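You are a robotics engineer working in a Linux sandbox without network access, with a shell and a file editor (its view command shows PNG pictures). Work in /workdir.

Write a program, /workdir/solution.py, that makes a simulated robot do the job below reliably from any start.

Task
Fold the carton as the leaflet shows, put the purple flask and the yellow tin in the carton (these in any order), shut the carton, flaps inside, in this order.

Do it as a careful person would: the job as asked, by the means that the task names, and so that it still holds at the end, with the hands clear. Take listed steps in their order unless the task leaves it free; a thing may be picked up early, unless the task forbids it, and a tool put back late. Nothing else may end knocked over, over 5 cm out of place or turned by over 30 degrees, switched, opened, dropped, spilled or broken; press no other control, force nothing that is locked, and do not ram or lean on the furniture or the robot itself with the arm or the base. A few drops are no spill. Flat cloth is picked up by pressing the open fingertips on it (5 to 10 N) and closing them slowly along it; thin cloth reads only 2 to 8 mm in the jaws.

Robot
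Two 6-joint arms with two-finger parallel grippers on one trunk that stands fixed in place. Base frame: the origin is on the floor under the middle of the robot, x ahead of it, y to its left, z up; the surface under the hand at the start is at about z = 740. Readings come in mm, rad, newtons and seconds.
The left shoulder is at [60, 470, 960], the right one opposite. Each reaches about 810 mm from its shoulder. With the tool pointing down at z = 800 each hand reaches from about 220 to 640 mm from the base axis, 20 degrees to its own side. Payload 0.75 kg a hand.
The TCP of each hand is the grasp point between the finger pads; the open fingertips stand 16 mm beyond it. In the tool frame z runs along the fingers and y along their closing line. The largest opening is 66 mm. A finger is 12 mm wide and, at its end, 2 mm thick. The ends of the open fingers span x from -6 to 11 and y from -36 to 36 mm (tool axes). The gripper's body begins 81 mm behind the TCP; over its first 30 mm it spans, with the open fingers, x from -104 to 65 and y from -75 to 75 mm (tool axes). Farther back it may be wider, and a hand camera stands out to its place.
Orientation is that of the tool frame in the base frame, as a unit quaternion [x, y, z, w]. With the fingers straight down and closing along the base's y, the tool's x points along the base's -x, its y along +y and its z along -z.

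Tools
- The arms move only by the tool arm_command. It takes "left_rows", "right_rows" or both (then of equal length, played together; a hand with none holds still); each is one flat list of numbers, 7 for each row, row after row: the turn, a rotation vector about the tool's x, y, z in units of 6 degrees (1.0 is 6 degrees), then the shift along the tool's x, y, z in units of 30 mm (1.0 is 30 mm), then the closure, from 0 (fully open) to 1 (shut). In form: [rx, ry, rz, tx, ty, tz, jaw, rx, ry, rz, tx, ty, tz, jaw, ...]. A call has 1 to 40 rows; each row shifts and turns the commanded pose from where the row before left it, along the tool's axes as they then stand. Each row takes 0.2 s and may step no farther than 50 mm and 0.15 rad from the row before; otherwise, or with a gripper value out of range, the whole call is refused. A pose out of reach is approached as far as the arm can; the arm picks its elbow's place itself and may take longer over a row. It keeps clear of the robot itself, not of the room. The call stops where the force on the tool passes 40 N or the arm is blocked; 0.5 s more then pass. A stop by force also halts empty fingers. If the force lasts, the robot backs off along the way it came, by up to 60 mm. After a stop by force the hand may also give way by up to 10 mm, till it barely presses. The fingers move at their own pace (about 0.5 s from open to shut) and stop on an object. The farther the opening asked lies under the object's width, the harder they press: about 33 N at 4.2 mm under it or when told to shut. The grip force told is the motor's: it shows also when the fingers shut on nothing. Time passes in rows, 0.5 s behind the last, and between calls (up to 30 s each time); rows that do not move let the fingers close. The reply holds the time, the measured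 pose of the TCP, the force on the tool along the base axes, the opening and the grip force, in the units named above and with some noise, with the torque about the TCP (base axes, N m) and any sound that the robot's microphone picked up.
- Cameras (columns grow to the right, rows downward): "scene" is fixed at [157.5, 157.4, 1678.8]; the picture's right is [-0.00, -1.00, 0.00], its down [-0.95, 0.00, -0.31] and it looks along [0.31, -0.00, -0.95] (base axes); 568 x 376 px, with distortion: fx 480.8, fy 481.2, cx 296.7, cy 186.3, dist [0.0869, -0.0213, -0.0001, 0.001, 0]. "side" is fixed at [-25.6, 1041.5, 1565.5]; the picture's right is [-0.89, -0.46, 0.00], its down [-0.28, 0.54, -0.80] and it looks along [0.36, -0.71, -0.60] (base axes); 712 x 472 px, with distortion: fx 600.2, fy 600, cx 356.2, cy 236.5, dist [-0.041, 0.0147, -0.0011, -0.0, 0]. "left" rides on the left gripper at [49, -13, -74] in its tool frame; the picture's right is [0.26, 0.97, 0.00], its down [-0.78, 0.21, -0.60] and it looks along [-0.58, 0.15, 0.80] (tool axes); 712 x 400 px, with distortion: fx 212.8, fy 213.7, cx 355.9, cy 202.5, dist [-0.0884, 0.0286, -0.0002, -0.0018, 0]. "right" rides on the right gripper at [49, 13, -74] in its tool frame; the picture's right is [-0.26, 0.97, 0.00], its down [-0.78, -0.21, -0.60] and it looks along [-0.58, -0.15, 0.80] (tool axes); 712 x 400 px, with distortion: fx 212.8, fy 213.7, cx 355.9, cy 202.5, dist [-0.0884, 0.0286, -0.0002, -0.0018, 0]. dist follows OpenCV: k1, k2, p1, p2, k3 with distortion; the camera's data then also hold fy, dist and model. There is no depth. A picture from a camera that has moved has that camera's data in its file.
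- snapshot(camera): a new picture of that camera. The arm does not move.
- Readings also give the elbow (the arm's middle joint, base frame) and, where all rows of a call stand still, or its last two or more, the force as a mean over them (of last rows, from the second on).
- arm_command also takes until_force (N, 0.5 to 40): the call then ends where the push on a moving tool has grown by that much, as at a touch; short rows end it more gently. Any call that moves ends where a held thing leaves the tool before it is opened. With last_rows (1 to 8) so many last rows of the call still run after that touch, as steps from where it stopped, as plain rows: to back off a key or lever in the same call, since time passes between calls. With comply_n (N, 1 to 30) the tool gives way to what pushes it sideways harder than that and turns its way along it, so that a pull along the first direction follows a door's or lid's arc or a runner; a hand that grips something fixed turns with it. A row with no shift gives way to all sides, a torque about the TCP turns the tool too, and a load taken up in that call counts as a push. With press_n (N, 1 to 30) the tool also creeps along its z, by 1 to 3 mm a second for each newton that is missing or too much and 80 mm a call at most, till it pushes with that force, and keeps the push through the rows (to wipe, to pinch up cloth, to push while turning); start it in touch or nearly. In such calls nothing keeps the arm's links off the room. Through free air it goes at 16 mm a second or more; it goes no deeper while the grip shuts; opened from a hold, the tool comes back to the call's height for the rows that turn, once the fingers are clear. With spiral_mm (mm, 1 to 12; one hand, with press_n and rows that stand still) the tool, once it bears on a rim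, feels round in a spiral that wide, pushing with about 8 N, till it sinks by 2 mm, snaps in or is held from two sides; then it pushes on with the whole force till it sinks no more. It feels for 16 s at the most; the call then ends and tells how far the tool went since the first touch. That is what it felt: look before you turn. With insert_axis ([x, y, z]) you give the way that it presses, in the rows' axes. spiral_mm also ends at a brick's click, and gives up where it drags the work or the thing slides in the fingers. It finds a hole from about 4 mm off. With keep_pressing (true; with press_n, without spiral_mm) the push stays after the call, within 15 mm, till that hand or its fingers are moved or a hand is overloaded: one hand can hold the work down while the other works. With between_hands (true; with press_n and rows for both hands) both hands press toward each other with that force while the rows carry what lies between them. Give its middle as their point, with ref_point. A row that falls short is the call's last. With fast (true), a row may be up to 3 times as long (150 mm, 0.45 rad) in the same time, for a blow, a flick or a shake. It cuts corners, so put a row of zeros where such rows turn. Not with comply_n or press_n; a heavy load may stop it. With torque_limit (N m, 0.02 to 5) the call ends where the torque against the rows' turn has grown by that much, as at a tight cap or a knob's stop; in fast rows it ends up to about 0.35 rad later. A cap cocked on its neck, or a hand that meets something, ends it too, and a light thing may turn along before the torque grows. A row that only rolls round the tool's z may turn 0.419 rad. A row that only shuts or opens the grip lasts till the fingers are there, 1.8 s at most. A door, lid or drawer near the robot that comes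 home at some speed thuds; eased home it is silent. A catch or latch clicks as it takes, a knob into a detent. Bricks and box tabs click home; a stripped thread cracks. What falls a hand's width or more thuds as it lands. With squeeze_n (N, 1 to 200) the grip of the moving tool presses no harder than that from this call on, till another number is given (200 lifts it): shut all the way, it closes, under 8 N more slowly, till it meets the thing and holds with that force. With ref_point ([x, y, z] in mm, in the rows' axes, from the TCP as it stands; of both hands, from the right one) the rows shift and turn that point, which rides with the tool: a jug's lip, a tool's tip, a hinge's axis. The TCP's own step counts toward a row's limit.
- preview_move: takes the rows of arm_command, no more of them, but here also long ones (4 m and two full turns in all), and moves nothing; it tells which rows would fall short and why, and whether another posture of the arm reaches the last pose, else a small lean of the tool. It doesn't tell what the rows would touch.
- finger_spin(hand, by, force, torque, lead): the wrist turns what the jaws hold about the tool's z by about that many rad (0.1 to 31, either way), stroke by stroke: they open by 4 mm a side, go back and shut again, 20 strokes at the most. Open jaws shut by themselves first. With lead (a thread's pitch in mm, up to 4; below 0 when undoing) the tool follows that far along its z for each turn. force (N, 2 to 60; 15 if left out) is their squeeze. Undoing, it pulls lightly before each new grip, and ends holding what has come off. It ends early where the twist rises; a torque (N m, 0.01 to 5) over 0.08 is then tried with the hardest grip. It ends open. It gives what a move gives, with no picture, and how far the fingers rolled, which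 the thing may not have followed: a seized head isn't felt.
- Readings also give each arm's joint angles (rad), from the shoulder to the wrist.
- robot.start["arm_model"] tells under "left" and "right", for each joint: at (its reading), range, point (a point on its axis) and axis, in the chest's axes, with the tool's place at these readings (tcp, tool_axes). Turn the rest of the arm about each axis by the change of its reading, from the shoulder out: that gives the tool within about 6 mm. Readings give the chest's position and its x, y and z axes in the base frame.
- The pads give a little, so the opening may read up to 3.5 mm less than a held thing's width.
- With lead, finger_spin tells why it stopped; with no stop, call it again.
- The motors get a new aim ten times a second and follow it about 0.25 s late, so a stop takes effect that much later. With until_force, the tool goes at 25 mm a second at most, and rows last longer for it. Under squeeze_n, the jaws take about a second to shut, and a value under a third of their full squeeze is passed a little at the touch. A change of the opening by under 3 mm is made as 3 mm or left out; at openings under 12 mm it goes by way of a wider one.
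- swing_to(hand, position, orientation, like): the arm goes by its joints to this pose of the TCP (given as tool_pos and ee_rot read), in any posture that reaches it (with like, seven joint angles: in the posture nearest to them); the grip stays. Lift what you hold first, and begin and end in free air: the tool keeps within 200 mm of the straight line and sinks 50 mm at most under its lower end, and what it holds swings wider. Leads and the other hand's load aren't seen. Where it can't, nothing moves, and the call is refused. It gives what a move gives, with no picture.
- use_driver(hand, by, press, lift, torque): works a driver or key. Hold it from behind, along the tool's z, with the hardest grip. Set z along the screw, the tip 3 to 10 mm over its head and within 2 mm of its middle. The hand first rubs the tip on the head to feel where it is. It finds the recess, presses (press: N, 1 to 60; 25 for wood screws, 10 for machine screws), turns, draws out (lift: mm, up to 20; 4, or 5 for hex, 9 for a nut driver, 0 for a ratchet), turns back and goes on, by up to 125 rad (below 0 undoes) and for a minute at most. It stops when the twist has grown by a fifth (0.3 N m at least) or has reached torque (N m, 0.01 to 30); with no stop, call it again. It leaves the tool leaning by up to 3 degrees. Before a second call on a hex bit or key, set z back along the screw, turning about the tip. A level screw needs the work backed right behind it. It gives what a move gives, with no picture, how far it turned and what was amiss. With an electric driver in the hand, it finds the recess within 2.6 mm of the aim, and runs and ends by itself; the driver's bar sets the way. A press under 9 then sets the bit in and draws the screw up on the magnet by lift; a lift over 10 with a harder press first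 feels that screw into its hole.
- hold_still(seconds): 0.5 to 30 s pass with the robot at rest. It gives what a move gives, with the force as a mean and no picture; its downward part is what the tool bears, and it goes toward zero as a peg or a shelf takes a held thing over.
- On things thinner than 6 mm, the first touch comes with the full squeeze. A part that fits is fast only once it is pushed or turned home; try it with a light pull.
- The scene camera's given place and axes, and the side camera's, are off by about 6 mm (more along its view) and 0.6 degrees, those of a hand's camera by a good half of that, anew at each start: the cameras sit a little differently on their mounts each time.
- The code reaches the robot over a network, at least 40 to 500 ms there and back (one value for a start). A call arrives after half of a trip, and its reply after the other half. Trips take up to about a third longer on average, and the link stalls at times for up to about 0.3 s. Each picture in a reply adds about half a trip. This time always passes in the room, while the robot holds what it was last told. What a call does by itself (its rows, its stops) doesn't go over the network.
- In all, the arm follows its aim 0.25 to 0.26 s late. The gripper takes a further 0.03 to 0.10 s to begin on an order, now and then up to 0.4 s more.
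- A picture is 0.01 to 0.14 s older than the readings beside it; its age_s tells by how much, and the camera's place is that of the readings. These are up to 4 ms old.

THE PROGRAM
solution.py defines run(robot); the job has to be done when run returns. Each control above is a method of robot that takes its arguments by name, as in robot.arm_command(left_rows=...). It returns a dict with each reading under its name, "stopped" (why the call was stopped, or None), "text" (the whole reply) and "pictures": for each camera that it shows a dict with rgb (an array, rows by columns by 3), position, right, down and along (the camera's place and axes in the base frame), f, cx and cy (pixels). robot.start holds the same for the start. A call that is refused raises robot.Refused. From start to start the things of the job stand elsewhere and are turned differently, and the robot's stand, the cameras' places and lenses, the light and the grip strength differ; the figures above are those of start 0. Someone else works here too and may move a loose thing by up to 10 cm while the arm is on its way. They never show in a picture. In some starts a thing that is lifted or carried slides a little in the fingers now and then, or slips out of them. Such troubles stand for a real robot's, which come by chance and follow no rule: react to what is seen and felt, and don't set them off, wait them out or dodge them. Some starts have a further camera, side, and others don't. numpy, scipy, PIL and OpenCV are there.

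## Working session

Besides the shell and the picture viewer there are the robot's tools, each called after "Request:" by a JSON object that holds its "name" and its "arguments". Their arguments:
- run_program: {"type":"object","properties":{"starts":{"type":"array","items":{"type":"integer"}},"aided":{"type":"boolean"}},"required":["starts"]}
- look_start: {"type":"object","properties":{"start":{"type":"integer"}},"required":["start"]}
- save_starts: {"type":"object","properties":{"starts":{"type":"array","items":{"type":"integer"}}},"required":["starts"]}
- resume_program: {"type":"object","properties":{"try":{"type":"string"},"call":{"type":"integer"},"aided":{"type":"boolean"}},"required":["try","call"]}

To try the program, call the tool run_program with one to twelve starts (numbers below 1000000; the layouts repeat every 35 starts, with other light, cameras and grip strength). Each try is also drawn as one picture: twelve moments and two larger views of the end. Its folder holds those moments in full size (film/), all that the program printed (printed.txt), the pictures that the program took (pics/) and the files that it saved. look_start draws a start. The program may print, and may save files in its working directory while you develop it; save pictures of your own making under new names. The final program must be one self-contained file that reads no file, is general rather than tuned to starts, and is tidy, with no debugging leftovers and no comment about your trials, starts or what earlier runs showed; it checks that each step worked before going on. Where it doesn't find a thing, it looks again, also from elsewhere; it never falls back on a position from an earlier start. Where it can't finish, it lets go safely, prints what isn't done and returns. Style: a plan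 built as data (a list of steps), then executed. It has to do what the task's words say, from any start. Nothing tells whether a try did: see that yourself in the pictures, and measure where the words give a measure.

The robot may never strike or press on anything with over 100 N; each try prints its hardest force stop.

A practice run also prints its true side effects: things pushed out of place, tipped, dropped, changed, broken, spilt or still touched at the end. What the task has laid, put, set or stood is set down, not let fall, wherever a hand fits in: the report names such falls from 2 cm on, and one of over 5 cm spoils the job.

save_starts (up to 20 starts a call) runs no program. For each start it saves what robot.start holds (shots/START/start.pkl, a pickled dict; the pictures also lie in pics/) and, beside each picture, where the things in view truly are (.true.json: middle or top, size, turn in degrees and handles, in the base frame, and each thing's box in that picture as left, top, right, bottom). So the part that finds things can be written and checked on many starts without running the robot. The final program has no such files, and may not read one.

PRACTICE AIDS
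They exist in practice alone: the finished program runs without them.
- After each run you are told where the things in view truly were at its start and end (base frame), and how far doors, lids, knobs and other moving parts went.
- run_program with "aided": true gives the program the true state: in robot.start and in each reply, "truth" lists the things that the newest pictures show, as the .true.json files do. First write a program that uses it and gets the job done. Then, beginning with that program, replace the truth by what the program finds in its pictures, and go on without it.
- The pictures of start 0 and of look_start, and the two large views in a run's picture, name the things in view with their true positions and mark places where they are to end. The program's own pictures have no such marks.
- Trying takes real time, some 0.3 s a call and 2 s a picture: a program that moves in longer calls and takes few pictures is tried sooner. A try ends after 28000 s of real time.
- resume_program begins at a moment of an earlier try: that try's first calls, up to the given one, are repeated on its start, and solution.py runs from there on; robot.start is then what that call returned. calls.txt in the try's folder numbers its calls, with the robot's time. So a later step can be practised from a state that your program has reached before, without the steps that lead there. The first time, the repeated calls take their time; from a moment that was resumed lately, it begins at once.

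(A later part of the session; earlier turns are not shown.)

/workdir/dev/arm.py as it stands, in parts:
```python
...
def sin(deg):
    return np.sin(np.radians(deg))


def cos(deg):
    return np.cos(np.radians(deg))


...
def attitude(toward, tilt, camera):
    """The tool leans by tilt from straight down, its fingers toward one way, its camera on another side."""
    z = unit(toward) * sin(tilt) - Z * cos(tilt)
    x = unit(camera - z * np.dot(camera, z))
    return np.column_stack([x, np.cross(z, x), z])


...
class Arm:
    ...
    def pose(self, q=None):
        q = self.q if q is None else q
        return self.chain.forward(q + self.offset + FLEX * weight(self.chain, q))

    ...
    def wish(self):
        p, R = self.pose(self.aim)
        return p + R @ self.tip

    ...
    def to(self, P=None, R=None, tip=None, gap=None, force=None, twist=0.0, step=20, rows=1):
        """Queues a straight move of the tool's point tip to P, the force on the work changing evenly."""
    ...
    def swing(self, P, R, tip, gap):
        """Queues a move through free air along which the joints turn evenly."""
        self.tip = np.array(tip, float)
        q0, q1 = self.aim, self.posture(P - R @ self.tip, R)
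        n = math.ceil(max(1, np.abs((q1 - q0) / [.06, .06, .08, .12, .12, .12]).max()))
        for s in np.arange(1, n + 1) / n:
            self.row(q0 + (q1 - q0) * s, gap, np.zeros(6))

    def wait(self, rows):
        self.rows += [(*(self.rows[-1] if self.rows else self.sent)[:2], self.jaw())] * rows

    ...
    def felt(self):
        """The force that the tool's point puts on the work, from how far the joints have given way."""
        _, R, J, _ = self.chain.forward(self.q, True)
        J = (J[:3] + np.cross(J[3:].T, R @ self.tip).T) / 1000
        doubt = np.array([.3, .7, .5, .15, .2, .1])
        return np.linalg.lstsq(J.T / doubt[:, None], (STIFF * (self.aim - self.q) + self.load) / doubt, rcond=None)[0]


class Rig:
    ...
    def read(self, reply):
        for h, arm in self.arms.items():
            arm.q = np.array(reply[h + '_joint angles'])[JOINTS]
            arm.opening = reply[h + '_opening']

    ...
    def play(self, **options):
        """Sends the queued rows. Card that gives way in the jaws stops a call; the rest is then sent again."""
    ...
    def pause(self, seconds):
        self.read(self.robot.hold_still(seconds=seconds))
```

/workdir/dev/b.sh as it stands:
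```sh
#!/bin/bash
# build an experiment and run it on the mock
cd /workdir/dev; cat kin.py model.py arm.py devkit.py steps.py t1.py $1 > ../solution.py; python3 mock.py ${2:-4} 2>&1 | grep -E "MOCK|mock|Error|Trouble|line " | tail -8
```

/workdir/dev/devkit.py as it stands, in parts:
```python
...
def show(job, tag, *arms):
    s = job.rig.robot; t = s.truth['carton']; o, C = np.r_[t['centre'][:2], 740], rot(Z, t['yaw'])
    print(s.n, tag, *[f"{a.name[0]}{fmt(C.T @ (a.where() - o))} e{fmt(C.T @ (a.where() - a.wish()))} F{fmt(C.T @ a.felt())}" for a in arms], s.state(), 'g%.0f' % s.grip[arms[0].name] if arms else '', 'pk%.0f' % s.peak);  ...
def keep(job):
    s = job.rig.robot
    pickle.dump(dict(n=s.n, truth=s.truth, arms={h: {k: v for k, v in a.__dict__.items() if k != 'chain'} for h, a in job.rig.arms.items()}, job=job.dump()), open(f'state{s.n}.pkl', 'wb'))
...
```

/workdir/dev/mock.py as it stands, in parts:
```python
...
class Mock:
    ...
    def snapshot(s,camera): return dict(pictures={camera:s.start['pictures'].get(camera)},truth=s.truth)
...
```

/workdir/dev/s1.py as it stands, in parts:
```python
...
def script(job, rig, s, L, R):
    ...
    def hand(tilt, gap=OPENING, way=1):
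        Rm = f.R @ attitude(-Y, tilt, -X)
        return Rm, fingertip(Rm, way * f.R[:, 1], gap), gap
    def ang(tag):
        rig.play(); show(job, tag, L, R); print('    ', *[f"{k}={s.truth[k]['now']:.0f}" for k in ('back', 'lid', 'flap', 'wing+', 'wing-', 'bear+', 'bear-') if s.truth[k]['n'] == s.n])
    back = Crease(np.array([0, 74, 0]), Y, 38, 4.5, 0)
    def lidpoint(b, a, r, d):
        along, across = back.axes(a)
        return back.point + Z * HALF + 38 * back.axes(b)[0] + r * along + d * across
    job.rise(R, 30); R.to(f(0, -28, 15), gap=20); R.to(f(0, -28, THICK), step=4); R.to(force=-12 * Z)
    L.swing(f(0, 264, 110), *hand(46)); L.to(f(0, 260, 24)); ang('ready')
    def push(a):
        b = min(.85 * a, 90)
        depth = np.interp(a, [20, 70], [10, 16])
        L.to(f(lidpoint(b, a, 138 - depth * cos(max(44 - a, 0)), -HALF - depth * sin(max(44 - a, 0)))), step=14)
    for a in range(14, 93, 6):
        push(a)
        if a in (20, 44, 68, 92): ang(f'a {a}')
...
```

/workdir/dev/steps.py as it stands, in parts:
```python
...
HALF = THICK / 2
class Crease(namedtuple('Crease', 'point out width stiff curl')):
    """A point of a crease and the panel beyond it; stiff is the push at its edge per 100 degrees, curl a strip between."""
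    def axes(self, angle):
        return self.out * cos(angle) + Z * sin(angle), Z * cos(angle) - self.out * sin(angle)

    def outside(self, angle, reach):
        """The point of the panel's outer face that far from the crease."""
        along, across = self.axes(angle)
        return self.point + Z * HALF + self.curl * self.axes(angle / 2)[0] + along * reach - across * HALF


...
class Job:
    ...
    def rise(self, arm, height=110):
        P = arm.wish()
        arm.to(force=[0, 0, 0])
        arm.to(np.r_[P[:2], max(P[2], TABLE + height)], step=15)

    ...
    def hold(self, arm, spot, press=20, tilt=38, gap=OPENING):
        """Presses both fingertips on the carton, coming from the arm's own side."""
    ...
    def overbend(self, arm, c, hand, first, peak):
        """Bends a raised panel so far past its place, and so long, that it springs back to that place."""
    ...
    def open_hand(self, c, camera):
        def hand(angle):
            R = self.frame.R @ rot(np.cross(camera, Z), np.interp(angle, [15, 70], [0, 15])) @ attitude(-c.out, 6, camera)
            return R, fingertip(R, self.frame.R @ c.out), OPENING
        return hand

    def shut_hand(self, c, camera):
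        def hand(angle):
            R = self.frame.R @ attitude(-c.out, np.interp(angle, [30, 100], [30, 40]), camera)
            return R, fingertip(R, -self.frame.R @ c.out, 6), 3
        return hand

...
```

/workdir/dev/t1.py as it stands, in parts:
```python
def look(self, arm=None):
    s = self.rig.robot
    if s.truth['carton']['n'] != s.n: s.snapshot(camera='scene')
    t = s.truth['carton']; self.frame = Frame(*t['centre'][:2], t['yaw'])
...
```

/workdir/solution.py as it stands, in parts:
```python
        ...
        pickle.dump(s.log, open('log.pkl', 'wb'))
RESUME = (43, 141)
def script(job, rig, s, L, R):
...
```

Request:
{"name": "resume_program", "arguments": {"try": "043_start4", "call": 141, "aided": true}}

```text
start 4: the program ran to its end; ended at 543 s after 20 calls; force stops 0; side effects: tt roller0 was pushed out of place; kit box lid is still touched; kit box flap is still touched; picture: runs/045_start4/film.png
truly, at the start (base frame, mm): carton middle [344.0, -38.0, 741.0], turned 6.0 degrees; purple flask middle [524.0, 21.0, 753.0], turned 123.0 degrees; carton inside top [344.0, -36.0, 743.0], turned 6.0 degrees; yellow tin middle [525.0, -186.0, 753.0], turned -146.0 degrees; carton lid middle [324.0, 142.0, 741.0], turned to 0.0 degrees (shut 90.0, open 0.0); carton back wall middle [334.0, 55.0, 741.0], turned to -0.0 degrees (shut 90.0, open 0.0); carton right lid wing middle [414.0, 155.0, 741.0], turned to 0.0 degrees (shut 90.0, open 0.0); carton left lid wing middle [233.0, 135.0, 741.0], turned to 0.0 degrees (shut 90.0, open 0.0); carton right back ear middle [434.0, 65.0, 741.0], turned to 0.0 degrees (shut 90.0, open 0.0); carton lid flap middle [314.0, 225.0, 741.0], turned to 0.0 degrees (shut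 90.0, open 0.0); carton inner wall middle [360.0, -175.0, 741.0], turned to 0.0 degrees (shut 90.0, open 0.0); carton left back ear middle [234.0, 43.0, 741.0], turned to 0.0 degrees (shut 90.0, open 0.0); carton wall top middle [357.0, -153.0, 741.0], turned to 0.0 degrees (shut 90.0, open 0.0); carton front wall middle [355.0, -130.0, 741.0], turned to -0.0 degrees (shut 90.0, open 0.0); carton left front ear middle [255.0, -143.0, 741.0], turned to 0.0 degrees (shut 90.0, open 0.0); battery cell middle [350.0, -372.0, 752.0], turned -90.0 degrees
truly, at the end (base frame, mm): carton middle [383.0, -284.0, 750.0], turned 4.0 degrees; purple flask middle [524.0, 21.0, 753.0], turned 123.0 degrees; yellow tin middle [525.0, -186.0, 753.0], turned -146.0 degrees; carton lid flap middle [367.0, -77.0, 864.0], turned to 105.2 degrees (shut 90.0, open 0.0); carton back wall middle [376.0, -195.0, 766.0], turned to 33.6 degrees (shut 90.0, open 0.0); carton lid middle [371.0, -122.0, 816.0], turned to -2.6 degrees (shut 90.0, open 0.0); carton right back ear middle [437.0, -207.0, 773.0], turned to 84.1 degrees (shut 90.0, open 0.0); carton left back ear middle [318.0, -217.0, 772.0], turned to 85.6 degrees (shut 90.0, open 0.0); carton right lid wing middle [450.0, -122.0, 829.0], turned to 80.8 degrees (shut 90.0, open 0.0); carton left lid wing middle [292.0, -134.0, 829.0], turned to 82.3 degrees (shut 90.0, open 0.0); carton right side middle [465.0, -278.0, 770.0], turned to 89.7 degrees (shut 90.0, open 0.0); carton left side middle [302.0, -291.0, 769.0], turned to 90.9 degrees (shut 90.0, open 0.0); carton inner wall middle [388.0, -352.0, 765.0], turned to 83.9 degrees (shut 90.0, open 0.0); carton wall top middle [389.0, -356.0, 784.0], turned to 95.0 degrees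 (shut 90.0, open 0.0); carton front wall middle [389.0, -359.0, 765.0], turned to 89.2 degrees (shut 90.0, open 0.0); battery cell middle [351.0, -394.0, 752.0], turned -86.0 degrees
truly, parts that move: carton lid turns from 90 (shut) to 0 (open) degrees: 0 at the start, -2.6 to 11.2 on the way, -2.6 at the end; carton back wall turns from 90 (shut) to 0 (open) degrees: -0 at the start, -0 to 77.8 on the way, 33.6 at the end; carton right lid wing turns from 90 (shut) to 0 (open) degrees: 0 at the start, 0 to 80.9 on the way, 80.8 at the end; carton left lid wing turns from 90 (shut) to 0 (open) degrees: 0 at the start, 0 to 82.3 on the way, 82.3 at the end; carton right back ear turns from 90 (shut) to 0 (open) degrees: 0 at the start, 0 to 88.5 on the way, 84.1 at the end; carton lid flap turns from 90 (shut) to 0 (open) degrees: 0 at the start, 0 to 129.1 on the way, 105.2 at the end; carton inner wall turns from 90 (shut) to 0 (open) degrees: 0 at the start, 0 to 94.1 on the way, 83.9 at the end; carton left back ear turns from 90 (shut) to 0 (open) degrees: 0 at the start, 0 to 88.8 on the way, 85.6 at the end
 25.6 30.0) e(1.3 0.1 -0.1) F(-0.9 -0.5 0.7) C374,-158,754 y5 t10  g0 pk14
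     back=49 lid=2 flap=85 wing+=81 wing-=82 bear+=86 bear-=87
151 holder off l(-0.2 150.8 159.9) e(1.6 -1.6 1.7) F(-0.1 -0.1 -1.4) r(-0.2 -44.4 40.5) e(1.6 0.1 0.5) F(0.4 0.9 -2.2) C375,-159,754 y5 t9  g0 pk13
     back=49 lid=2 flap=85 wing+=81 wing-=82 bear+=86 bear-=87
152 a 128 l(0.5 165.5 139.1) e(1.1 -0.2 2.7) F(1.5 -4.7 -3.5) r(0.0 14.8 40.6) e(0.6 -0.9 0.6) F(2.2 2.9 -3.0) C379,-219,747 y5 t4  g0 pk16
     back=48 lid=2 flap=85 wing+=81 wing-=82 bear+=86 bear-=87
153 a 146 l(-0.0 176.2 109.8) e(0.5 -0.2 2.1) F(1.3 -3.6 -2.8) r(0.4 49.1 41.4) e(0.9 -0.8 1.4) F(2.4 3.2 -3.7) C382,-253,742 y5 t0 back=46 g0 pk16
     back=46 lid=2 flap=85 wing+=81 wing-=82 bear+=86 bear-=87
154 a 158 l(-1.1 193.3 84.9) e(0.8 -0.1 -1.2) F(-0.4 0.7 -1.5) r(0.4 72.7 41.0) e(0.2 -1.0 1.0) F(2.7 3.5 -3.6) C382,-277,742 y4 t0 bear+=84 bear-=86 back=32 flap=109 g32 pk14
     back=32 lid=-1 flap=109 wing+=81 wing-=82 bear+=84 bear-=86
155 a 164 l(-1.1 200.0 70.6) e(-0.0 1.0 -3.9) F(-1.2 2.8 -0.7) r(1.4 82.8 41.8) e(0.5 -0.9 1.8) F(2.9 3.8 -4.3) C382,-287,747 y4 t4 flap=114 g32 pk16
     back=31 lid=-1 flap=114 wing+=81 wing-=82 bear+=84 bear-=85
156 a 168 l(-1.8 204.9 60.5) e(-0.1 2.0 -6.0) F(-1.9 4.4 0.3) r(0.8 88.9 41.8) e(0.5 -0.9 1.8) F(2.9 3.8 -4.3) C383,-293,751 y4 t7 flap=118 g32 pk16
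     back=31 lid=-1 flap=118 wing+=81 wing-=82 bear+=84 bear-=85
157 a 172 l(-2.2 207.4 51.4) e(-0.8 3.1 -7.1) F(-1.7 3.8 -0.1) r(0.3 91.6 41.4) e(-0.3 -1.2 1.4) F(3.2 4.0 -4.2) C383,-296,755 y4 t11 flap=122 g32 pk14
     back=31 lid=-1 flap=122 wing+=81 wing-=82 bear+=84 bear-=85
158 a 180 l(-2.3 211.1 31.2) e(-2.2 3.5 -10.9) F(-2.1 5.4 2.2) r(1.6 96.5 41.4) e(-0.3 -1.2 1.4) F(3.2 4.0 -4.2) C382,-301,764 y4 t18 flap=129 g32 pk15
     back=31 lid=-1 flap=129 wing+=81 wing-=82 bear+=84 bear-=85
159 held l(-1.9 210.8 32.1) e(-0.9 2.1 -10.0) F(-3.6 8.8 3.5) r(1.0 97.5 42.4) e(0.1 -1.2 2.4) F(3.7 4.7 -5.3) C383,-302,764 y4 t18  g31 pk10
     back=31 lid=-1 flap=129 wing+=81 wing-=82 bear+=84 bear-=85
160 off l(1.3 188.0 99.2) e(-0.6 -0.6 -0.8) F(-0.3 1.4 1.3) r(2.0 77.5 42.4) e(0.0 -1.2 2.4) F(3.8 4.7 -5.3) C382,-282,747 y5 t2 back=34 flap=106 g32 pk6
     back=34 lid=-2 flap=106 wing+=81 wing-=82 bear+=84 bear-=86
161 later l(-2.5 187.1 106.7) e(-0.3 -3.6 6.6) F(0.8 -0.5 -2.5) r(0.5 79.0 43.8) e(0.8 -1.8 3.8) F(4.3 6.2 -7.3) C383,-284,750 y4 t3  g33 pk5
     back=34 lid=-3 flap=105 wing+=81 wing-=82 bear+=84 bear-=86
```

```bash
cd /workdir; head -16 runs/045_start4/printed.txt
```

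```text
143 ready l(-0.1 260.0 24.3) e(-0.1 0.0 0.3) F(-0.3 0.3 1.3) r(3.5 -28.1 4.6) e(3.5 -0.1 1.8) F(-1.0 0.5 -12.1) C364,-54,744 y5 t2 top=91 inner=88 g0 pk18
     back=14 lid=-0 flap=85 wing+=81 wing-=82 bear+=84 bear-=85
144 a 20 l(1.0 233.6 50.3) e(1.0 0.3 -1.2) F(-0.7 0.3 2.0) r(2.8 -28.6 4.1) e(2.8 -0.5 1.3) F(-0.6 1.0 -12.1) C364,-54,744 y5 t2 side+=89 back=16 g0 pk18
     back=16 lid=-0 flap=85 wing+=81 wing-=82 bear+=84 bear-=85
145 a 44 l(1.3 195.8 108.5) e(1.2 -0.4 -1.9) F(-1.6 2.7 2.5) r(3.2 -28.0 3.8) e(3.1 -1.0 1.0) F(-0.8 1.1 -11.4) C364,-55,744 y5 t2 top=95 inner=84 back=32 lid=8 g0 pk20
     back=32 lid=8 flap=85 wing+=81 wing-=82 bear+=84 bear-=85
146 a 68 l(1.4 142.7 146.0) e(1.3 0.3 -0.4) F(0.1 -1.2 -0.9) r(2.9 -28.2 4.3) e(2.8 -1.2 1.5) F(-0.2 1.9 -12.2) C364,-55,744 y5 t2 bear+=86 bear-=87 back=52 lid=11 g1 pk19
     back=52 lid=11 flap=85 wing+=81 wing-=82 bear+=86 bear-=87
147 a 92 l(1.2 79.9 161.5) e(1.1 0.0 0.9) F(0.4 -2.2 -1.3) r(2.9 -28.2 4.3) e(2.8 -1.2 1.5) F(-0.2 1.9 -12.2) C364,-55,744 y5 t2 bear+=88 back=77 g0 pk19
     back=77 lid=11 flap=85 wing+=81 wing-=82 bear+=88 bear-=89
148 held l(0.3 78.1 162.2) e(1.6 -1.8 1.7) F(-0.8 1.7 -0.8) r(4.1 -29.2 3.9) e(3.6 -2.2 1.1) F(-0.7 2.3 -11.9) C364,-55,744 y4 t2  g0 pk19
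     back=78 lid=10 flap=85 wing+=81 wing-=82 bear+=88 bear-=89
149 backstop l(0.7 147.5 161.7) e(1.6 -1.8 1.1) F(-0.9 2.0 -0.4) r(0.1 -8.8 29.7) e(1.0 -0.1 -0.3) F(-0.7 -0.4 0.7) C371,-124,755 y5 t10 bear+=86 back=49 lid=2 g0 pk11
     back=49 lid=2 flap=85 wing+=81 wing-=82 bear+=86 bear-=87
150 a 104 l(0.3 150.3 161.0) e(1.2 -1.1 2.9) F(0.5 -1.5 -2.4) r(0.4 25.6 30.0) e(1.3 0.1 -0.1) F(-0.9 -0.5 0.7) C374,-158,754 y5 t10  g0 pk14
     back=49 lid=2 flap=85 wing+=81 wing-=82 bear+=86 bear-=87
```

```bash
cd /workdir; python3 - <<'E'
s=open('dev/s1.py').read()
a=s.index("    job.rise(R, 30)")
s=s[:a]+'''    job.rise(R, 70); Rr = f.R @ attitude(Y, 42, -Y); tip = np.array([2.5, 0, 16])
    P = np.array([-81.5, -22, 20]); zr = f.R.T @ Rr[:, 2]
    R.to(f(P - 55 * zr), Rr, tip, 24); R.to(f(P), step=8); R.wait(2); rig.play(); R.to(gap=0); R.wait(4); R.to(force=-6 * Z)
    L.swing(f(0, 264, 110), *hand(46)); L.to(f(0, 260, 24)); ang('ready'); print(R.opening)
    def push(a):
        b = min(.85 * a, 90)
        depth = np.interp(a, [20, 70], [10, 16])
        L.to(f(lidpoint(b, a, 138 - depth * cos(max(44 - a, 0)), -HALF - depth * sin(max(44 - a, 0)))), step=14)
    for a in range(14, 141, 6):
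        push(a)
        if a in (68, 104, 122, 140): ang(f'a {a}')
    rig.pause(5); ang('held'); keep(job)
    R.to(force=[0, 0, 0]); R.wait(1); rig.play(); R.to(gap=24); R.wait(3); rig.play(); R.to(f(P - 70 * zr), step=12); R.to(f(-60, -160, 70)); ang('holder off')
    L.to(f(lidpoint(88, 146, 120, -HALF)), step=10); L.to(gap=0, rows=3); ang('a 146'); keep(job)
    for a in (152, 158, 164, 168, 172, 176, 180):
        L.to(f(lidpoint(84, a, 118, -HALF - 1.5)), force=-Z * np.interp(a, [152, 180], [1, 6]), step=5)
        if a in (158, 164, 168, 172, 180): ang(f'a {a}')
    rig.pause(5); ang('held'); keep(job)
    job.rise(L, 100); ang('off'); rig.pause(10); ang('later'); keep(job)
'''
s=s.replace("show(job, tag, L, R)","show(job, tag, L)")
open('dev/s1.py','w').write(s)
E
dev/b.sh s1.py
```

```text
mock time 58.4
```

Request:
{"name": "resume_program", "arguments": {"try": "043_start4", "call": 141, "aided": true}}

```text
start 4: the program crashed; ended at 530 s after 17 calls; force stops 1, the hardest at 40 N; side effects: kit box lid is still touched; picture: runs/046_start4/film.png
truly, at the start (base frame, mm): carton middle [344.0, -38.0, 741.0], turned 6.0 degrees; purple flask middle [524.0, 21.0, 753.0], turned 123.0 degrees; carton inside top [344.0, -36.0, 743.0], turned 6.0 degrees; yellow tin middle [525.0, -186.0, 753.0], turned -146.0 degrees; carton lid middle [324.0, 142.0, 741.0], turned to 0.0 degrees (shut 90.0, open 0.0); carton back wall middle [334.0, 55.0, 741.0], turned to -0.0 degrees (shut 90.0, open 0.0); carton right lid wing middle [414.0, 155.0, 741.0], turned to 0.0 degrees (shut 90.0, open 0.0); carton left lid wing middle [233.0, 135.0, 741.0], turned to 0.0 degrees (shut 90.0, open 0.0); carton right back ear middle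 [434.0, 65.0, 741.0], turned to 0.0 degrees (shut 90.0, open 0.0); carton lid flap middle [314.0, 225.0, 741.0], turned to 0.0 degrees (shut 90.0, open 0.0); carton inner wall middle [360.0, -175.0, 741.0], turned to 0.0 degrees (shut 90.0, open 0.0); carton left back ear middle [234.0, 43.0, 741.0], turned to 0.0 degrees (shut 90.0, open 0.0); carton wall top middle [357.0, -153.0, 741.0], turned to 0.0 degrees (shut 90.0, open 0.0); carton front wall middle [355.0, -130.0, 741.0], turned to -0.0 degrees (shut 90.0, open 0.0); carton left front ear middle [255.0, -143.0, 741.0], turned to 0.0 degrees (shut 90.0, open 0.0); battery cell middle [350.0, -372.0, 752.0], turned -90.0 degrees
truly, at the end (base frame, mm): carton middle [380.0, -127.0, 741.0], turned 6.0 degrees; purple flask middle [524.0, 21.0, 753.0], turned 123.0 degrees; carton inside top [379.0, -125.0, 743.0], turned 6.0 degrees; yellow tin middle [525.0, -186.0, 753.0], turned -146.0 degrees; carton lid middle [377.0, -101.0, 830.0], turned to 42.5 degrees (shut 90.0, open 0.0); carton lid flap middle [383.0, -159.0, 871.0], turned to 85.2 degrees (shut 90.0, open 0.0); carton right lid wing middle [457.0, -105.0, 822.0], turned to 80.8 degrees (shut 90.0, open 0.0); carton wall top middle [386.0, -198.0, 780.0], turned to 84.8 degrees (shut 90.0, open 0.0); carton left lid wing middle [298.0, -120.0, 822.0], turned to 76.0 degrees (shut 90.0, open 0.0); carton back wall middle [372.0, -53.0, 761.0], turned to 90.6 degrees (shut 90.0, open 0.0); carton front wall middle [387.0, -201.0, 761.0], turned to 89.2 degrees (shut 90.0, open 0.0); carton inner wall middle [386.0, -194.0, 761.0], turned to 94.1 degrees (shut 90.0, open 0.0); carton right back ear middle [433.0, -51.0, 761.0], turned to 90.0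 degrees (shut 90.0, open 0.0); carton left back ear middle [313.0, -62.0, 761.0], turned to 90.0 degrees (shut 90.0, open 0.0); carton left side middle [298.0, -135.0, 761.0], turned to 88.2 degrees (shut 90.0, open 0.0); carton right side middle [461.0, -119.0, 761.0], turned to 88.5 degrees (shut 90.0, open 0.0)
truly, parts that move: carton lid turns from 90 (shut) to 0 (open) degrees: 0 at the start, -0.2 to 46.8 on the way, 42.5 at the end; carton back wall turns from 90 (shut) to 0 (open) degrees: -0 at the start, -0 to 90.8 on the way, 90.6 at the end; carton right lid wing turns from 90 (shut) to 0 (open) degrees: 0 at the start, 0 to 80.9 on the way, 80.8 at the end; carton left lid wing turns from 90 (shut) to 0 (open) degrees: 0 at the start, 0 to 82.3 on the way, 76 at the end; carton right back ear turns from 90 (shut) to 0 (open) degrees: 0 at the start, 0 to 92.1 on the way, 90 at the end; carton lid flap turns from 90 (shut) to 0 (open) degrees: 0 at the start, 0 to 85.2 on the way, 85.2 at the end; carton inner wall turns from 90 (shut) to 0 (open) degrees: 0 at the start, 0 to 94.1 on the way, 94.1 at the end; carton left back ear turns from 90 (shut) to 0 (open) degrees: 0 at the start, 0 to 92.4 on the way, 90 at the end
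k=91 lid=46 flap=85 wing+=81 wing-=82 bear+=90 bear-=90
149 held l(1.2 -17.7 124.1) e(3.5 -1.3 5.2) F(-0.3 -1.3 -2.9) C367,-56,741 y3 t0  g1 pk15
     back=91 lid=46 flap=85 wing+=81 wing-=81 bear+=90 bear-=90
152 holder off l(0.8 -16.8 123.9) e(2.9 -2.4 5.0) F(-0.9 0.8 -1.9) C367,-58,741 y3 t0  g0 pk14
     back=91 lid=46 flap=85 wing+=81 wing-=81 bear+=90
153 a 146 l(0.6 4.2 111.1) e(1.0 -1.6 3.5) F(0.1 -0.6 -1.2) C367,-83,741 y5 t0 lid=43 wing-=81 g26 pk18
     back=90 lid=43 flap=85 wing+=81 wing-=81 bear+=90 bear-=90
154 a 158 l(0.7 10.7 97.3) e(2.9 -3.3 11.2) F(0.4 -1.7 -7.9) C370,-98,741 y5 t0 lid=46 g26 pk19
     back=91 lid=46 flap=85 wing+=81 wing-=80 bear+=90 bear-=90
155 a 164 l(1.1 12.5 95.0) e(5.4 -6.4 20.5) F(0.8 -3.2 -13.8) C373,-107,741 y5 t0 wing-=78 g26 pk23
     back=91 lid=47 flap=85 wing+=81 wing-=78 bear+=90 bear-=91
156 a 168 l(0.6 12.1 94.6) e(5.7 -7.7 28.0) F(2.7 -7.8 -19.7) C374,-110,741 y5 t0 side-=88 bear+=92 bear-=92 wing-=76 g26 pk28
     back=91 lid=47 flap=85 wing+=81 wing-=76 bear+=92 bear-=92
157 a 172 l(0.0 13.1 93.9) e(6.7 -9.2 35.4) F(4.2 -12.1 -24.6) C376,-114,741 y5 t0  g25 pk32
     back=91 lid=47 flap=85 wing+=81 wing-=76 bear+=92 bear-=92
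   ! 158 stops so far: 1, the hardest at 40 N
   ! 158 stopped in row 4 (left hand): the force on the tool passed its limit at 40 N (the readings are from after the stop); the commanded pose is now the measured one
Traceback (most recent call last):
  File "solution.py", line 645, in run
    script(job, rig, s, job.left, job.right)
    ~~~~~~^^^^^^^^^^^^^^^^^^^^^^^^^^^^^^^^^^
  File "solution.py", line 676, in script
    if a in (158, 164, 168, 172, 180): ang(f'a {a}')
                                       ~~~^^^^^^^^^^
  File "solution.py", line 655, in ang
    rig.play(); show(job, tag, L); print('    ', *[f"{k}={s.truth[k]['now']:.0f}" for k in ('back', 'lid', 'flap', 'wing+', 'wing-', 'bear+', 'bear-') if s.truth[k]['n'] == s.n])
    ~~~~~~~~^^
  File "solution.py", line 296, in play
    raise Trouble(f"a move was cut short: {reply['stopped'] or 'out of reach'}")
<run_path>.Trouble: a move was cut short: stopped in row 4 (left hand): the force on the tool passed its limit at 40 N (the readings are from after the stop); the commanded pose is now the measured one
```

```bash
cd /workdir; head -16 runs/046_start4/printed.txt
```

```text
144 ready l(-1.8 258.7 24.4) e(0.2 -1.4 0.4) F(-1.1 3.1 3.7) C366,-54,743 y5 t1  g0 pk12
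     back=14 lid=-0 flap=85 wing+=81 wing-=82 bear+=84 bear-=85
1.7
145 a 68 l(-3.8 141.8 147.2) e(0.7 0.4 0.8) F(0.2 -1.6 -0.7) C366,-54,742 y4 t1 bear-=87 back=56 lid=11 g1 pk13
     back=56 lid=11 flap=85 wing+=81 wing-=82 bear+=86 bear-=87
146 a 104 l(-0.7 47.3 158.2) e(2.1 -0.7 0.1) F(-0.3 0.2 -1.0) C366,-55,742 y4 t0 side-=90 bear+=90 bear-=90 back=91 g0 pk15
     back=91 lid=11 flap=85 wing+=81 wing-=82 bear+=90 bear-=90
147 a 122 l(0.4 10.6 145.0) e(2.5 -1.1 1.4) F(1.0 -3.5 -3.1) C366,-55,742 y4 t0 lid=30 g0 pk17
     back=91 lid=30 flap=85 wing+=81 wing-=82 bear+=90 bear-=90
148 a 140 l(1.1 -17.9 124.2) e(2.7 -0.5 5.3) F(0.3 -2.6 -3.3) C366,-55,741 y4 t0 lid=46 g0 pk22
     back=91 lid=46 flap=85 wing+=81 wing-=82 bear+=90 bear-=90
149 held l(1.2 -17.7 124.1) e(3.5 -1.3 5.2) F(-0.3 -1.3 -2.9) C367,-56,741 y3 t0  g1 pk15
     back=91 lid=46 flap=85 wing+=81 wing-=81 bear+=90 bear-=90
152 holder off l(0.8 -16.8 123.9) e(2.9 -2.4 5.0) F(-0.9 0.8 -1.9) C367,-58,741 y3 t0  g0 pk14
     back=91 lid=46 flap=85 wing+=81 wing-=81 bear+=90
153 a 146 l(0.6 4.2 111.1) e(1.0 -1.6 3.5) F(0.1 -0.6 -1.2) C367,-83,741 y5 t0 lid=43 wing-=81 g26 pk18
```

View /workdir/runs/046_start4/film.png

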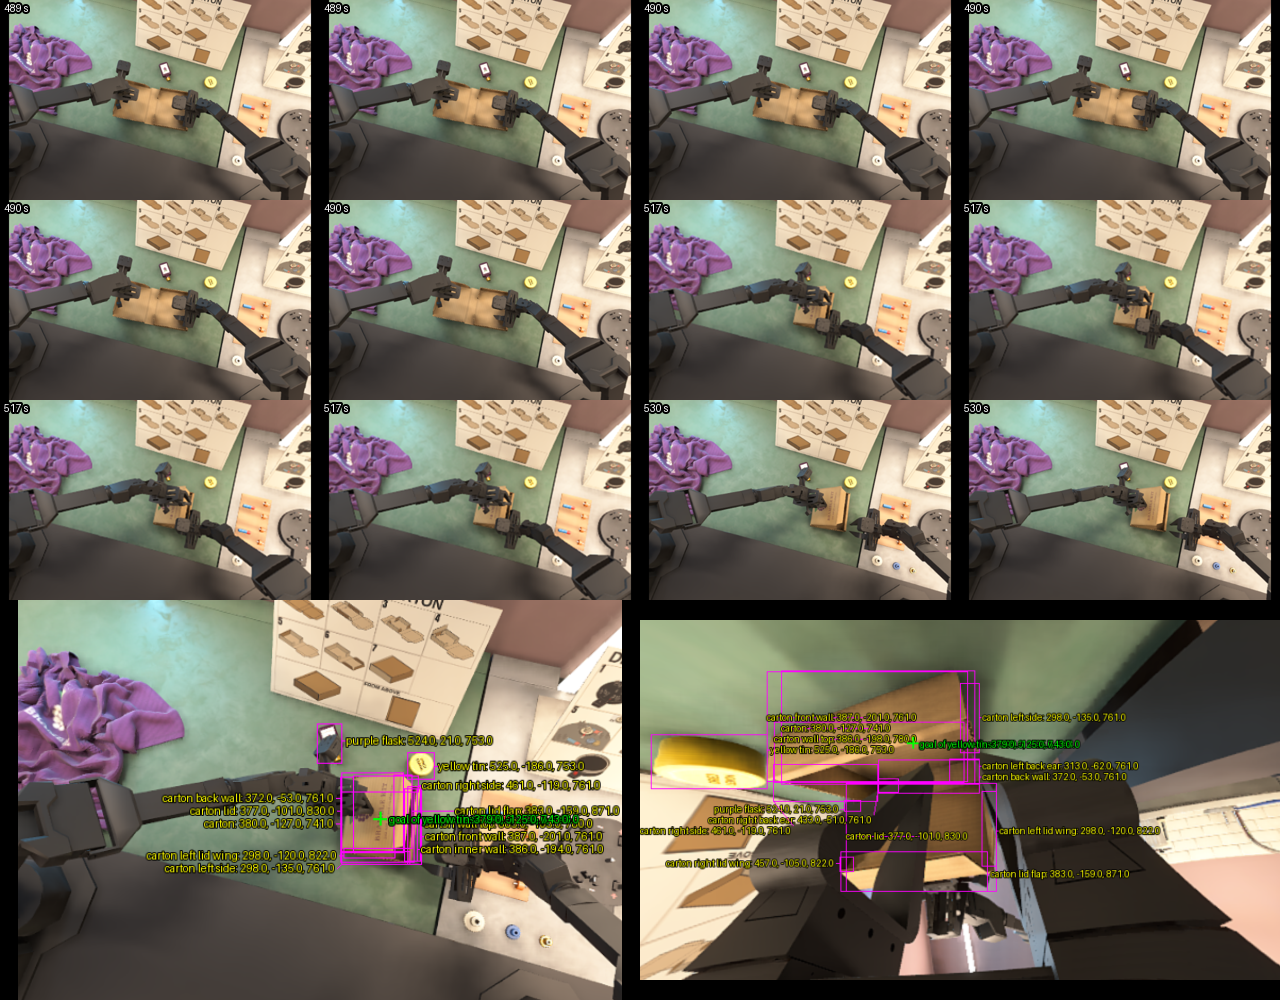

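```bash
cd /workdir; cp dev/s1.py dev/s_lid.py; cat > dev/s1.py <<'E'
RESUME = (39, 132)
def script(job, rig, s, L, R):
    f = job.frame
    def ang(tag):
        rig.play(); s.snapshot(camera='scene') if s.truth['wing+']['n'] != s.n else 0; print(s.n, tag, 't%.1f' % s.clock, *[f"{k}={s.truth[k]['now']:.1f}" for k in ('wing+', 'wing-') if s.truth[k]['n'] == s.n], 'op', L.opening)
    tcp = np.array([2.5, 0, 0])
    def at(a, gap=None):
        c = Crease(np.array([77, 195, 0]), X, 29.5, 4.5, 0)
        along, across = c.axes(a)
        return f(c.point + Z * HALF + 27 * along), f.R @ attitude(X, a - 90, -Y), tcp, gap
    L.swing(at(82)[0] + 60 * Z, *at(82, 30)[1:]); L.to(*at(82), step=10); L.to(gap=0); L.wait(4); ang('pinch')
    rest = 82
    for a, t in ((100, .5), (100, 4), (100, 20), (120, .5), (120, 4), (120, 20), (70, 10)):
        L.to(*at(a)); ang(f'to {a}'); rig.pause(t); ang(f'held {t}')
        L.to(*at((a + rest) / 2)); L.wait(1); rig.play(); L.to(gap=30); L.wait(3); ang('   rest'); rest = s.truth['wing+']['now']; rig.pause(4); ang('   later')
        L.to(*at(rest)); L.to(gap=0); L.wait(4); rig.play()
E
dev/b.sh s1.py
```

```text
  File "/workdir/dev/mock.py", line 39, in <module>
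    m=Mock(int(sys.argv[1])); runpy.run_path('/workdir/solution.py')['run'](m); print('mock time',m.t)
  File "/workdir/solution.py", line 645, in run
  File "/workdir/solution.py", line 663, in script
  File "/workdir/solution.py", line 215, in to
    raise Trouble(f'the {self.name} hand cannot reach {P.round()}')
<run_path>.Trouble: the left hand cannot reach [427. 167. 741.]
```

```bash
cd /workdir; sed -i "s/rest = s.truth\['wing+'\]\['now'\]/rest = max(70, s.truth['wing+']['now'])/" dev/s1.py; dev/b.sh s1.py
```

```text
  File "/workdir/dev/mock.py", line 39, in <module>
    m=Mock(int(sys.argv[1])); runpy.run_path('/workdir/solution.py')['run'](m); print('mock time',m.t)
  File "/workdir/solution.py", line 645, in run
  File "/workdir/solution.py", line 661, in script
  File "/workdir/solution.py", line 215, in to
    raise Trouble(f'the {self.name} hand cannot reach {P.round()}')
<run_path>.Trouble: the left hand cannot reach [387. 163. 765.]
```

```bash
cd /workdir; sed -i "s/attitude(X, a - 90, -Y)/attitude(X, a - 90, Y)/" dev/s1.py; dev/b.sh s1.py
```

```text
mock time 150.6
```

Request:
{"name": "resume_program", "arguments": {"try": "039_start4", "call": 132, "aided": true}}

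```text
start 4: the program ran to its end; ended at 617 s after 44 calls; force stops 0; side effects: kit box right dust is still touched; picture: runs/047_start4/film.png
truly, at the start (base frame, mm): carton middle [344.0, -38.0, 741.0], turned 6.0 degrees; purple flask middle [524.0, 21.0, 753.0], turned 123.0 degrees; carton inside top [344.0, -36.0, 743.0], turned 6.0 degrees; yellow tin middle [525.0, -186.0, 753.0], turned -146.0 degrees; carton lid middle [324.0, 142.0, 741.0], turned to 0.0 degrees (shut 90.0, open 0.0); carton back wall middle [334.0, 55.0, 741.0], turned to -0.0 degrees (shut 90.0, open 0.0); carton right lid wing middle [414.0, 155.0, 741.0], turned to 0.0 degrees (shut 90.0, open 0.0); carton left lid wing middle [233.0, 135.0, 741.0], turned to 0.0 degrees (shut 90.0, open 0.0); carton right back ear middle [434.0, 65.0, 741.0], turned to 0.0 degrees (shut 90.0, open 0.0); carton lid flap middle [314.0, 225.0, 741.0], turned to 0.0 degrees (shut 90.0, open 0.0); carton inner wall middle [360.0, -175.0, 741.0], turned to 0.0 degrees (shut 90.0, open 0.0); carton left back ear middle [234.0, 43.0, 741.0], turned to 0.0 degrees (shut 90.0, open 0.0); carton wall top middle [357.0, -153.0, 741.0], turned to 0.0 degrees (shut 90.0, open 0.0); carton front wall middle [355.0, -130.0, 741.0], turned to -0.0 degrees (shut 90.0, open 0.0); carton left front ear middle [255.0, -143.0, 741.0], turned to 0.0 degrees (shut 90.0, open 0.0); battery cell middle [350.0, -372.0, 752.0], turned -90.0 degrees
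truly, at the end (base frame, mm): carton middle [366.0, -54.0, 742.0], turned 5.0 degrees; purple flask middle [524.0, 21.0, 753.0], turned 123.0 degrees; carton inside top [366.0, -52.0, 743.0], turned 5.0 degrees; yellow tin middle [525.0, -186.0, 753.0], turned -146.0 degrees; carton right lid wing middle [430.0, 136.0, 756.0], turned to 75.4 degrees (shut 90.0, open 0.0); carton lid middle [350.0, 126.0, 742.0], turned to 0.2 degrees (shut 90.0, open 0.0); carton lid flap middle [344.0, 195.0, 757.0], turned to 89.7 degrees (shut 90.0, open 0.0); carton right back ear middle [420.0, 24.0, 761.0], turned to 84.1 degrees (shut 90.0, open 0.0); carton back wall middle [358.0, 39.0, 742.0], turned to 0.0 degrees (shut 90.0, open 0.0); carton left lid wing middle [271.0, 122.0, 756.0], turned to 82.2 degrees (shut 90.0, open 0.0); carton left back ear middle [301.0, 13.0, 760.0], turned to 84.5 degrees (shut 90.0, open 0.0); battery cell middle [350.0, -372.0, 752.0], turned -90.0 degrees; carton wall top middle [372.0, -125.0, 780.0], turned to 84.8 degrees (shut 90.0, open 0.0); carton right side middle [448.0, -47.0, 761.0], turned to 88.5 degrees (shut 90.0, open 0.0); carton front wall middle [373.0, -128.0, 761.0], turned to 89.2 degrees (shut 90.0, open 0.0); carton inner wall middle [372.0, -121.0, 762.0], turned to 94.1 degrees (shut 90.0, open 0.0)
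truly, parts that move: carton lid turns from 90 (shut) to 0 (open) degrees: 0 at the start, -0.4 to 0.3 on the way, 0.2 at the end; carton back wall turns from 90 (shut) to 0 (open) degrees: -0 at the start, -0.1 to 0.1 on the way, 0 at the end; carton right lid wing turns from 90 (shut) to 0 (open) degrees: 0 at the start, 0 to 119.6 on the way, 75.4 at the end; carton left lid wing turns from 90 (shut) to 0 (open) degrees: 0 at the start, 0 to 82.3 on the way, 82.2 at the end; carton right back ear turns from 90 (shut) to 0 (open) degrees: 0 at the start, 0 to 84.2 on the way, 84.1 at the end; carton lid flap turns from 90 (shut) to 0 (open) degrees: 0 at the start, 0 to 89.8 on the way, 89.7 at the end; carton inner wall turns from 90 (shut) to 0 (open) degrees: 0 at the start, 0 to 94.2 on the way, 94.1 at the end; carton left back ear turns from 90 (shut) to 0 (open) degrees: 0 at the start, 0 to 84.6 on the way, 84.5 at the end
134 pinch t466.4 wing+=81.8 wing-=82.3 op 1.7
135 to 100 t468.0 wing+=99.4 wing-=82.3 op 1.7
136 held 0.5 t469.2 wing+=99.7 wing-=82.3 op 1.7
138    rest t472.1 wing+=81.0 wing-=82.3 op 29.8
139    later t476.7 wing+=81.0 wing-=82.3 op 29.8
141 to 100 t481.2 wing+=99.7 wing-=82.3 op 1.7
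142 held 4 t485.9 wing+=99.7 wing-=82.3 op 1.7
144    rest t489.0 wing+=81.0 wing-=82.3 op 29.8
145    later t493.7 wing+=81.0 wing-=82.3 op 29.8
147 to 100 t497.8 wing+=99.6 wing-=82.3 op 1.7
148 held 20 t518.4 wing+=98.9 wing-=82.3 op 1.7
150    rest t521.5 wing+=81.0 wing-=82.3 op 29.8
151    later t526.2 wing+=81.0 wing-=82.3 op 29.8
153 to 120 t531.1 wing+=119.1 wing-=82.3 op 1.7
154 held 0.5 t532.2 wing+=119.1 wing-=82.3 op 1.7
156    rest t535.7 wing+=81.0 wing-=82.3 op 29.8
157    later t540.4 wing+=81.0 wing-=82.3 op 29.8
159 to 120 t545.8 wing+=119.6 wing-=82.2 op 1.7
160 held 4 t550.4 wing+=119.6 wing-=82.2 op 1.7
162    rest t554.0 wing+=81.0 wing-=82.2 op 29.8
163    later t558.6 wing+=81.0 wing-=82.2 op 29.8
165 to 120 t563.9 wing+=119.3 wing-=82.2 op 1.7
166 held 20 t584.6 wing+=118.9 wing-=82.2 op 1.7
168    rest t588.1 wing+=81.0 wing-=82.2 op 29.8
169    later t592.7 wing+=81.0 wing-=82.2 op 29.8
171 to 70 t596.8 wing+=70.2 wing-=82.2 op 1.7
172 held 10 t607.5 wing+=70.1 wing-=82.2 op 1.7
174    rest t610.5 wing+=75.5 wing-=82.2 op 29.8
175    later t615.1 wing+=75.5 wing-=82.2 op 29.8
```

```bash
cd /workdir; sed -n '/^RESUME/,$p' runs/039_start4/solution.py; cat runs/039_start4/printed.txt | cut -c1-200
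```

```text
RESUME = (35, 98)
DEBUG = True
def script(job, rig, s, L, R):
    job.fold_wing(1, 135, 1.5); job.fold_wing(-1, 135, -1.5); keep(job)
    job.fold_flap(150)
    job.park(L, R); rig.play(); s.snapshot(camera='scene'); show(job, 'end'); keep(job)
101 k1 64.6/62.8 l(106.0 195.5 -0.2) e(-0.5 0.5 -0.2) F(-4.6 0.8 -15.9) C362,-53,742 y3 t0  g5 pk26
101 scan k1 64.6/62.8 l(106.0 195.5 -0.2) e(-0.5 0.5 -0.2) F(-4.6 0.8 -15.9) C362,-53,742 y3 t0  g5 pk0
102 prised 60.4/62.5 l(43.5 196.0 3.2) e(-1.8 1.8 0.4) F(-6.9 0.1 -18.7) C362,-53,742 y4 t0 wing+=28 g9 pk25
103 released True l(115.0 193.2 8.3) e(-0.9 0.2 0.3) F(-0.9 0.8 1.3) C362,-53,742 y4 t0 wing+=10 g0 pk24
104 peak l(62.3 192.8 19.9) e(-3.4 -0.1 2.9) F(-1.5 -1.8 -8.8) r(1.6 141.5 2.7) e(-4.4 0.7 -0.1) F(5.0 1.3 -19.6) C363,-52,742 y5 t0 wing+=137 g2 pk20
105 held l(61.1 192.9 19.2) e(-4.6 -0.1 2.2) F(-1.5 -1.1 -7.5) C363,-52,742 y5 t0 wing+=140 g2 pk19
106 done l(93.3 193.5 70.2) e(0.1 1.1 0.2) F(0.7 -1.8 -2.0) C363,-52,742 y5 t0 wing+=81 g0 pk21
108 k1 63.6/62.8 l(-106.4 196.6 -0.3) e(0.1 1.6 -0.3) F(3.6 -1.6 -19.3) C363,-53,742 y5 t0  g1 pk23
109 k2 59.9/59.6 l(-106.4 196.4 -0.5) e(0.1 1.4 -0.5) F(3.7 -0.6 -17.7) C363,-53,742 y5 t0  g1 pk22
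110 k3 56.2/56.4 l(-105.9 196.5 -0.2) e(0.6 1.5 -0.2) F(3.3 -0.3 -17.1) C363,-53,742 y5 t0  g2 pk22
111 k4 53.8/53.2 l(-105.8 196.2 0.4) e(0.7 1.2 0.4) F(3.0 -0.8 -18.3) C363,-53,742 y5 t0  g1 pk22
112 k5 50.4/50.0 l(-105.8 195.9 0.3) e(0.7 0.9 0.3) F(3.2 -0.2 -17.6) C363,-53,741 y5 t0  g2 pk23
113 k6 50.2/46.8 l(-106.0 196.6 0.3) e(0.5 1.6 0.3) F(2.1 -0.9 -17.8) C363,-53,742 y5 t0 wing-=2 g11 pk22
113 scan k6 50.2/46.8 l(-106.0 196.6 0.3) e(0.5 1.6 0.3) F(2.1 -0.9 -17.8) C363,-53,742 y5 t0  g11 pk0
114 prised 48.1/48.5 l(-54.9 196.0 3.0) e(1.4 1.0 0.2) F(6.9 -0.5 -19.7) C363,-53,742 y5 t0 wing-=31 g10 pk26
115 released True l(-112.2 195.5 9.1) e(1.2 0.5 1.1) F(-0.8 0.1 -0.1) C364,-53,742 y5 t0 wing-=11 g0 pk24
116 peak l(-60.6 194.1 17.6) e(2.7 -0.9 0.6) F(2.9 0.2 -4.8) r(1.5 141.3 2.9) e(-3.6 -0.6 0.1) F(0.4 4.5 -22.6) C364,-53,742 y5 t0 wing-=139 g1 pk23
117 held l(-59.5 193.7 16.9) e(3.8 -1.3 -0.2) F(1.9 1.1 -3.1) C364,-53,742 y5 t0 wing-=142 g1 pk23
118 done l(-90.8 194.7 70.6) e(0.0 -0.3 0.6) F(0.7 -0.3 -1.7) C364,-53,742 y5 t0 wing-=82 g0 pk26
120 k1 63.1/62.8 l(1.1 279.1 0.0) e(1.1 -0.8 -0.0) F(-0.7 -2.7 -16.3) C364,-53,742 y5 t0  g0 pk21
121 k2 59.5/59.6 l(0.6 279.8 -0.2) e(0.6 -0.2 -0.2) F(-0.6 -3.5 -16.6) C364,-53,742 y5 t0  g1 pk22
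122 k3 56.8/56.4 l(0.5 280.1 -0.5) e(0.5 0.1 -0.5) F(-0.3 -3.2 -16.1) C364,-53,742 y5 t0  g1 pk23
123 k4 53.4/53.2 l(0.7 277.0 -0.4) e(0.7 -3.0 -0.4) F(-1.5 -0.1 -12.4) C364,-53,742 y5 t0  g1 pk20
124 k5 53.0/50.0 l(0.2 276.5 0.6) e(0.2 -3.5 0.6) F(0.2 -0.1 -16.1) C364,-53,742 y5 t0 flap=2 g9 pk20
124 scan k5 53.0/50.0 l(0.2 276.5 0.6) e(0.2 -3.5 0.6) F(0.2 -0.1 -16.1) C364,-53,742 y5 t0  g9 pk0
125 prised 49.0/51.2 l(0.6 225.1 2.7) e(0.6 -1.9 -0.1) F(-1.1 -5.5 -17.5) C364,-53,742 y5 t0 flap=31 g9 pk28
126 released True l(1.8 286.3 8.7) e(1.8 0.3 0.6) F(0.3 -2.0 -4.6) C364,-53,742 y5 t0 flap=12 g0 pk25
128 peak l(0.9 231.2 13.4) e(0.9 -1.4 0.3) F(-1.9 -0.2 -4.7) r(2.8 141.8 3.4) e(-2.2 -0.1 0.6) F(2.4 6.4 -20.6) C364,-53,742 y5 t0 flap=150 g0 pk16
129 held l(1.3 229.9 12.8) e(1.3 -2.6 -0.3) F(-3.2 3.1 -1.5) C364,-53,742 y5 t0 flap=154 g0 pk16
130 done l(0.9 259.9 69.6) e(0.9 -0.3 -0.4) F(0.1 -0.6 -0.3) C364,-53,742 y5 t0 flap=90 g0 pk19
132 end C365,-53,742 y5 t0   pk11
```

```bash
cd /workdir; python3 - <<'E'
s=open('dev/s_lid.py').read()
s=s.replace("RESUME = (43, 141)","RESUME = (39, 132)")
a=s.index("    job.rise(R, 70); Rr")
s=s[:a]+'''    job.hold(R, (0, 140), tilt=42, gap=30); rig.play(); job.look(); f = job.frame
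    for sg in (1, -1):
        c = Crease(np.array([77 * sg, 195, 0]), sg * X, 29.5, 4.5, 0); h = job.open_hand(c, -Y)
        L.swing(f(c.outside(0, c.width + 6) + 70 * Z), *h(10)); job.overbend(L, c, h, 60, 156)
    c = Crease(np.array([0, 250, 0]), Y, 30, 5, 0); h = job.shut_hand(c, -X)
    L.swing(f(c.outside(0, c.width + 12) + 60 * Z), *h(0)); job.overbend(L, c, h, 60, 160)
    job.rise(R, 80); job.hold(R, (0, 10), gap=50); rig.play(); job.look(); f = job.frame; keep(job)
    tcp = np.array([2.5, 0, 0])
    L.swing(f(0, 248, 80), hand(4)[0], tcp, 36); L.to(f(0, 248, 24), step=10); L.to(gap=0); L.wait(4); ang('pinch')
    for a in range(4, 41, 4):
        L.to(f(lidpoint(.75 * a, a, 136, 22.6)), hand(6 - a)[0], force=f.R @ back.axes(a)[0] * np.interp(a, [0, 20], [2, 6]), step=10)
    ang('pull'); rig.pause(3)
    for a in range(36, 19, -4):
        L.to(f(lidpoint(.9 * a, a, 136, 22.6)), hand(6 - a)[0], force=[0, 0, 0], step=10)
    L.wait(2); rig.play(); L.to(gap=36); L.wait(3); rig.play(); L.to(L.wish() - 50 * L.pose()[1][:, 2]); ang('let go'); keep(job)
'''+s[a:]
s=s.replace("hand(46)); L.to(f(0, 260, 24))","hand(46)); L.to(f(0, 260, 24))")
s=s.replace("    for a in (152, 158, 164, 168, 172, 176, 180):","    for a in (152, 158, 164, 168, 172, 176, 180):\n        if np.linalg.norm(L.felt()) > 15: break")
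s=s.replace("    R.to(force=[0, 0, 0]); R.wait(1)","    if np.linalg.norm(L.felt()) > 10: return\n    R.to(force=[0, 0, 0]); R.wait(1)")
s=s.replace("if a in (68, 104, 122, 140)","if a in (104, 140)")
open('dev/s1.py','w').write(s)
E
dev/b.sh s1.py
```

```text
mock time 141.99999999999997
```

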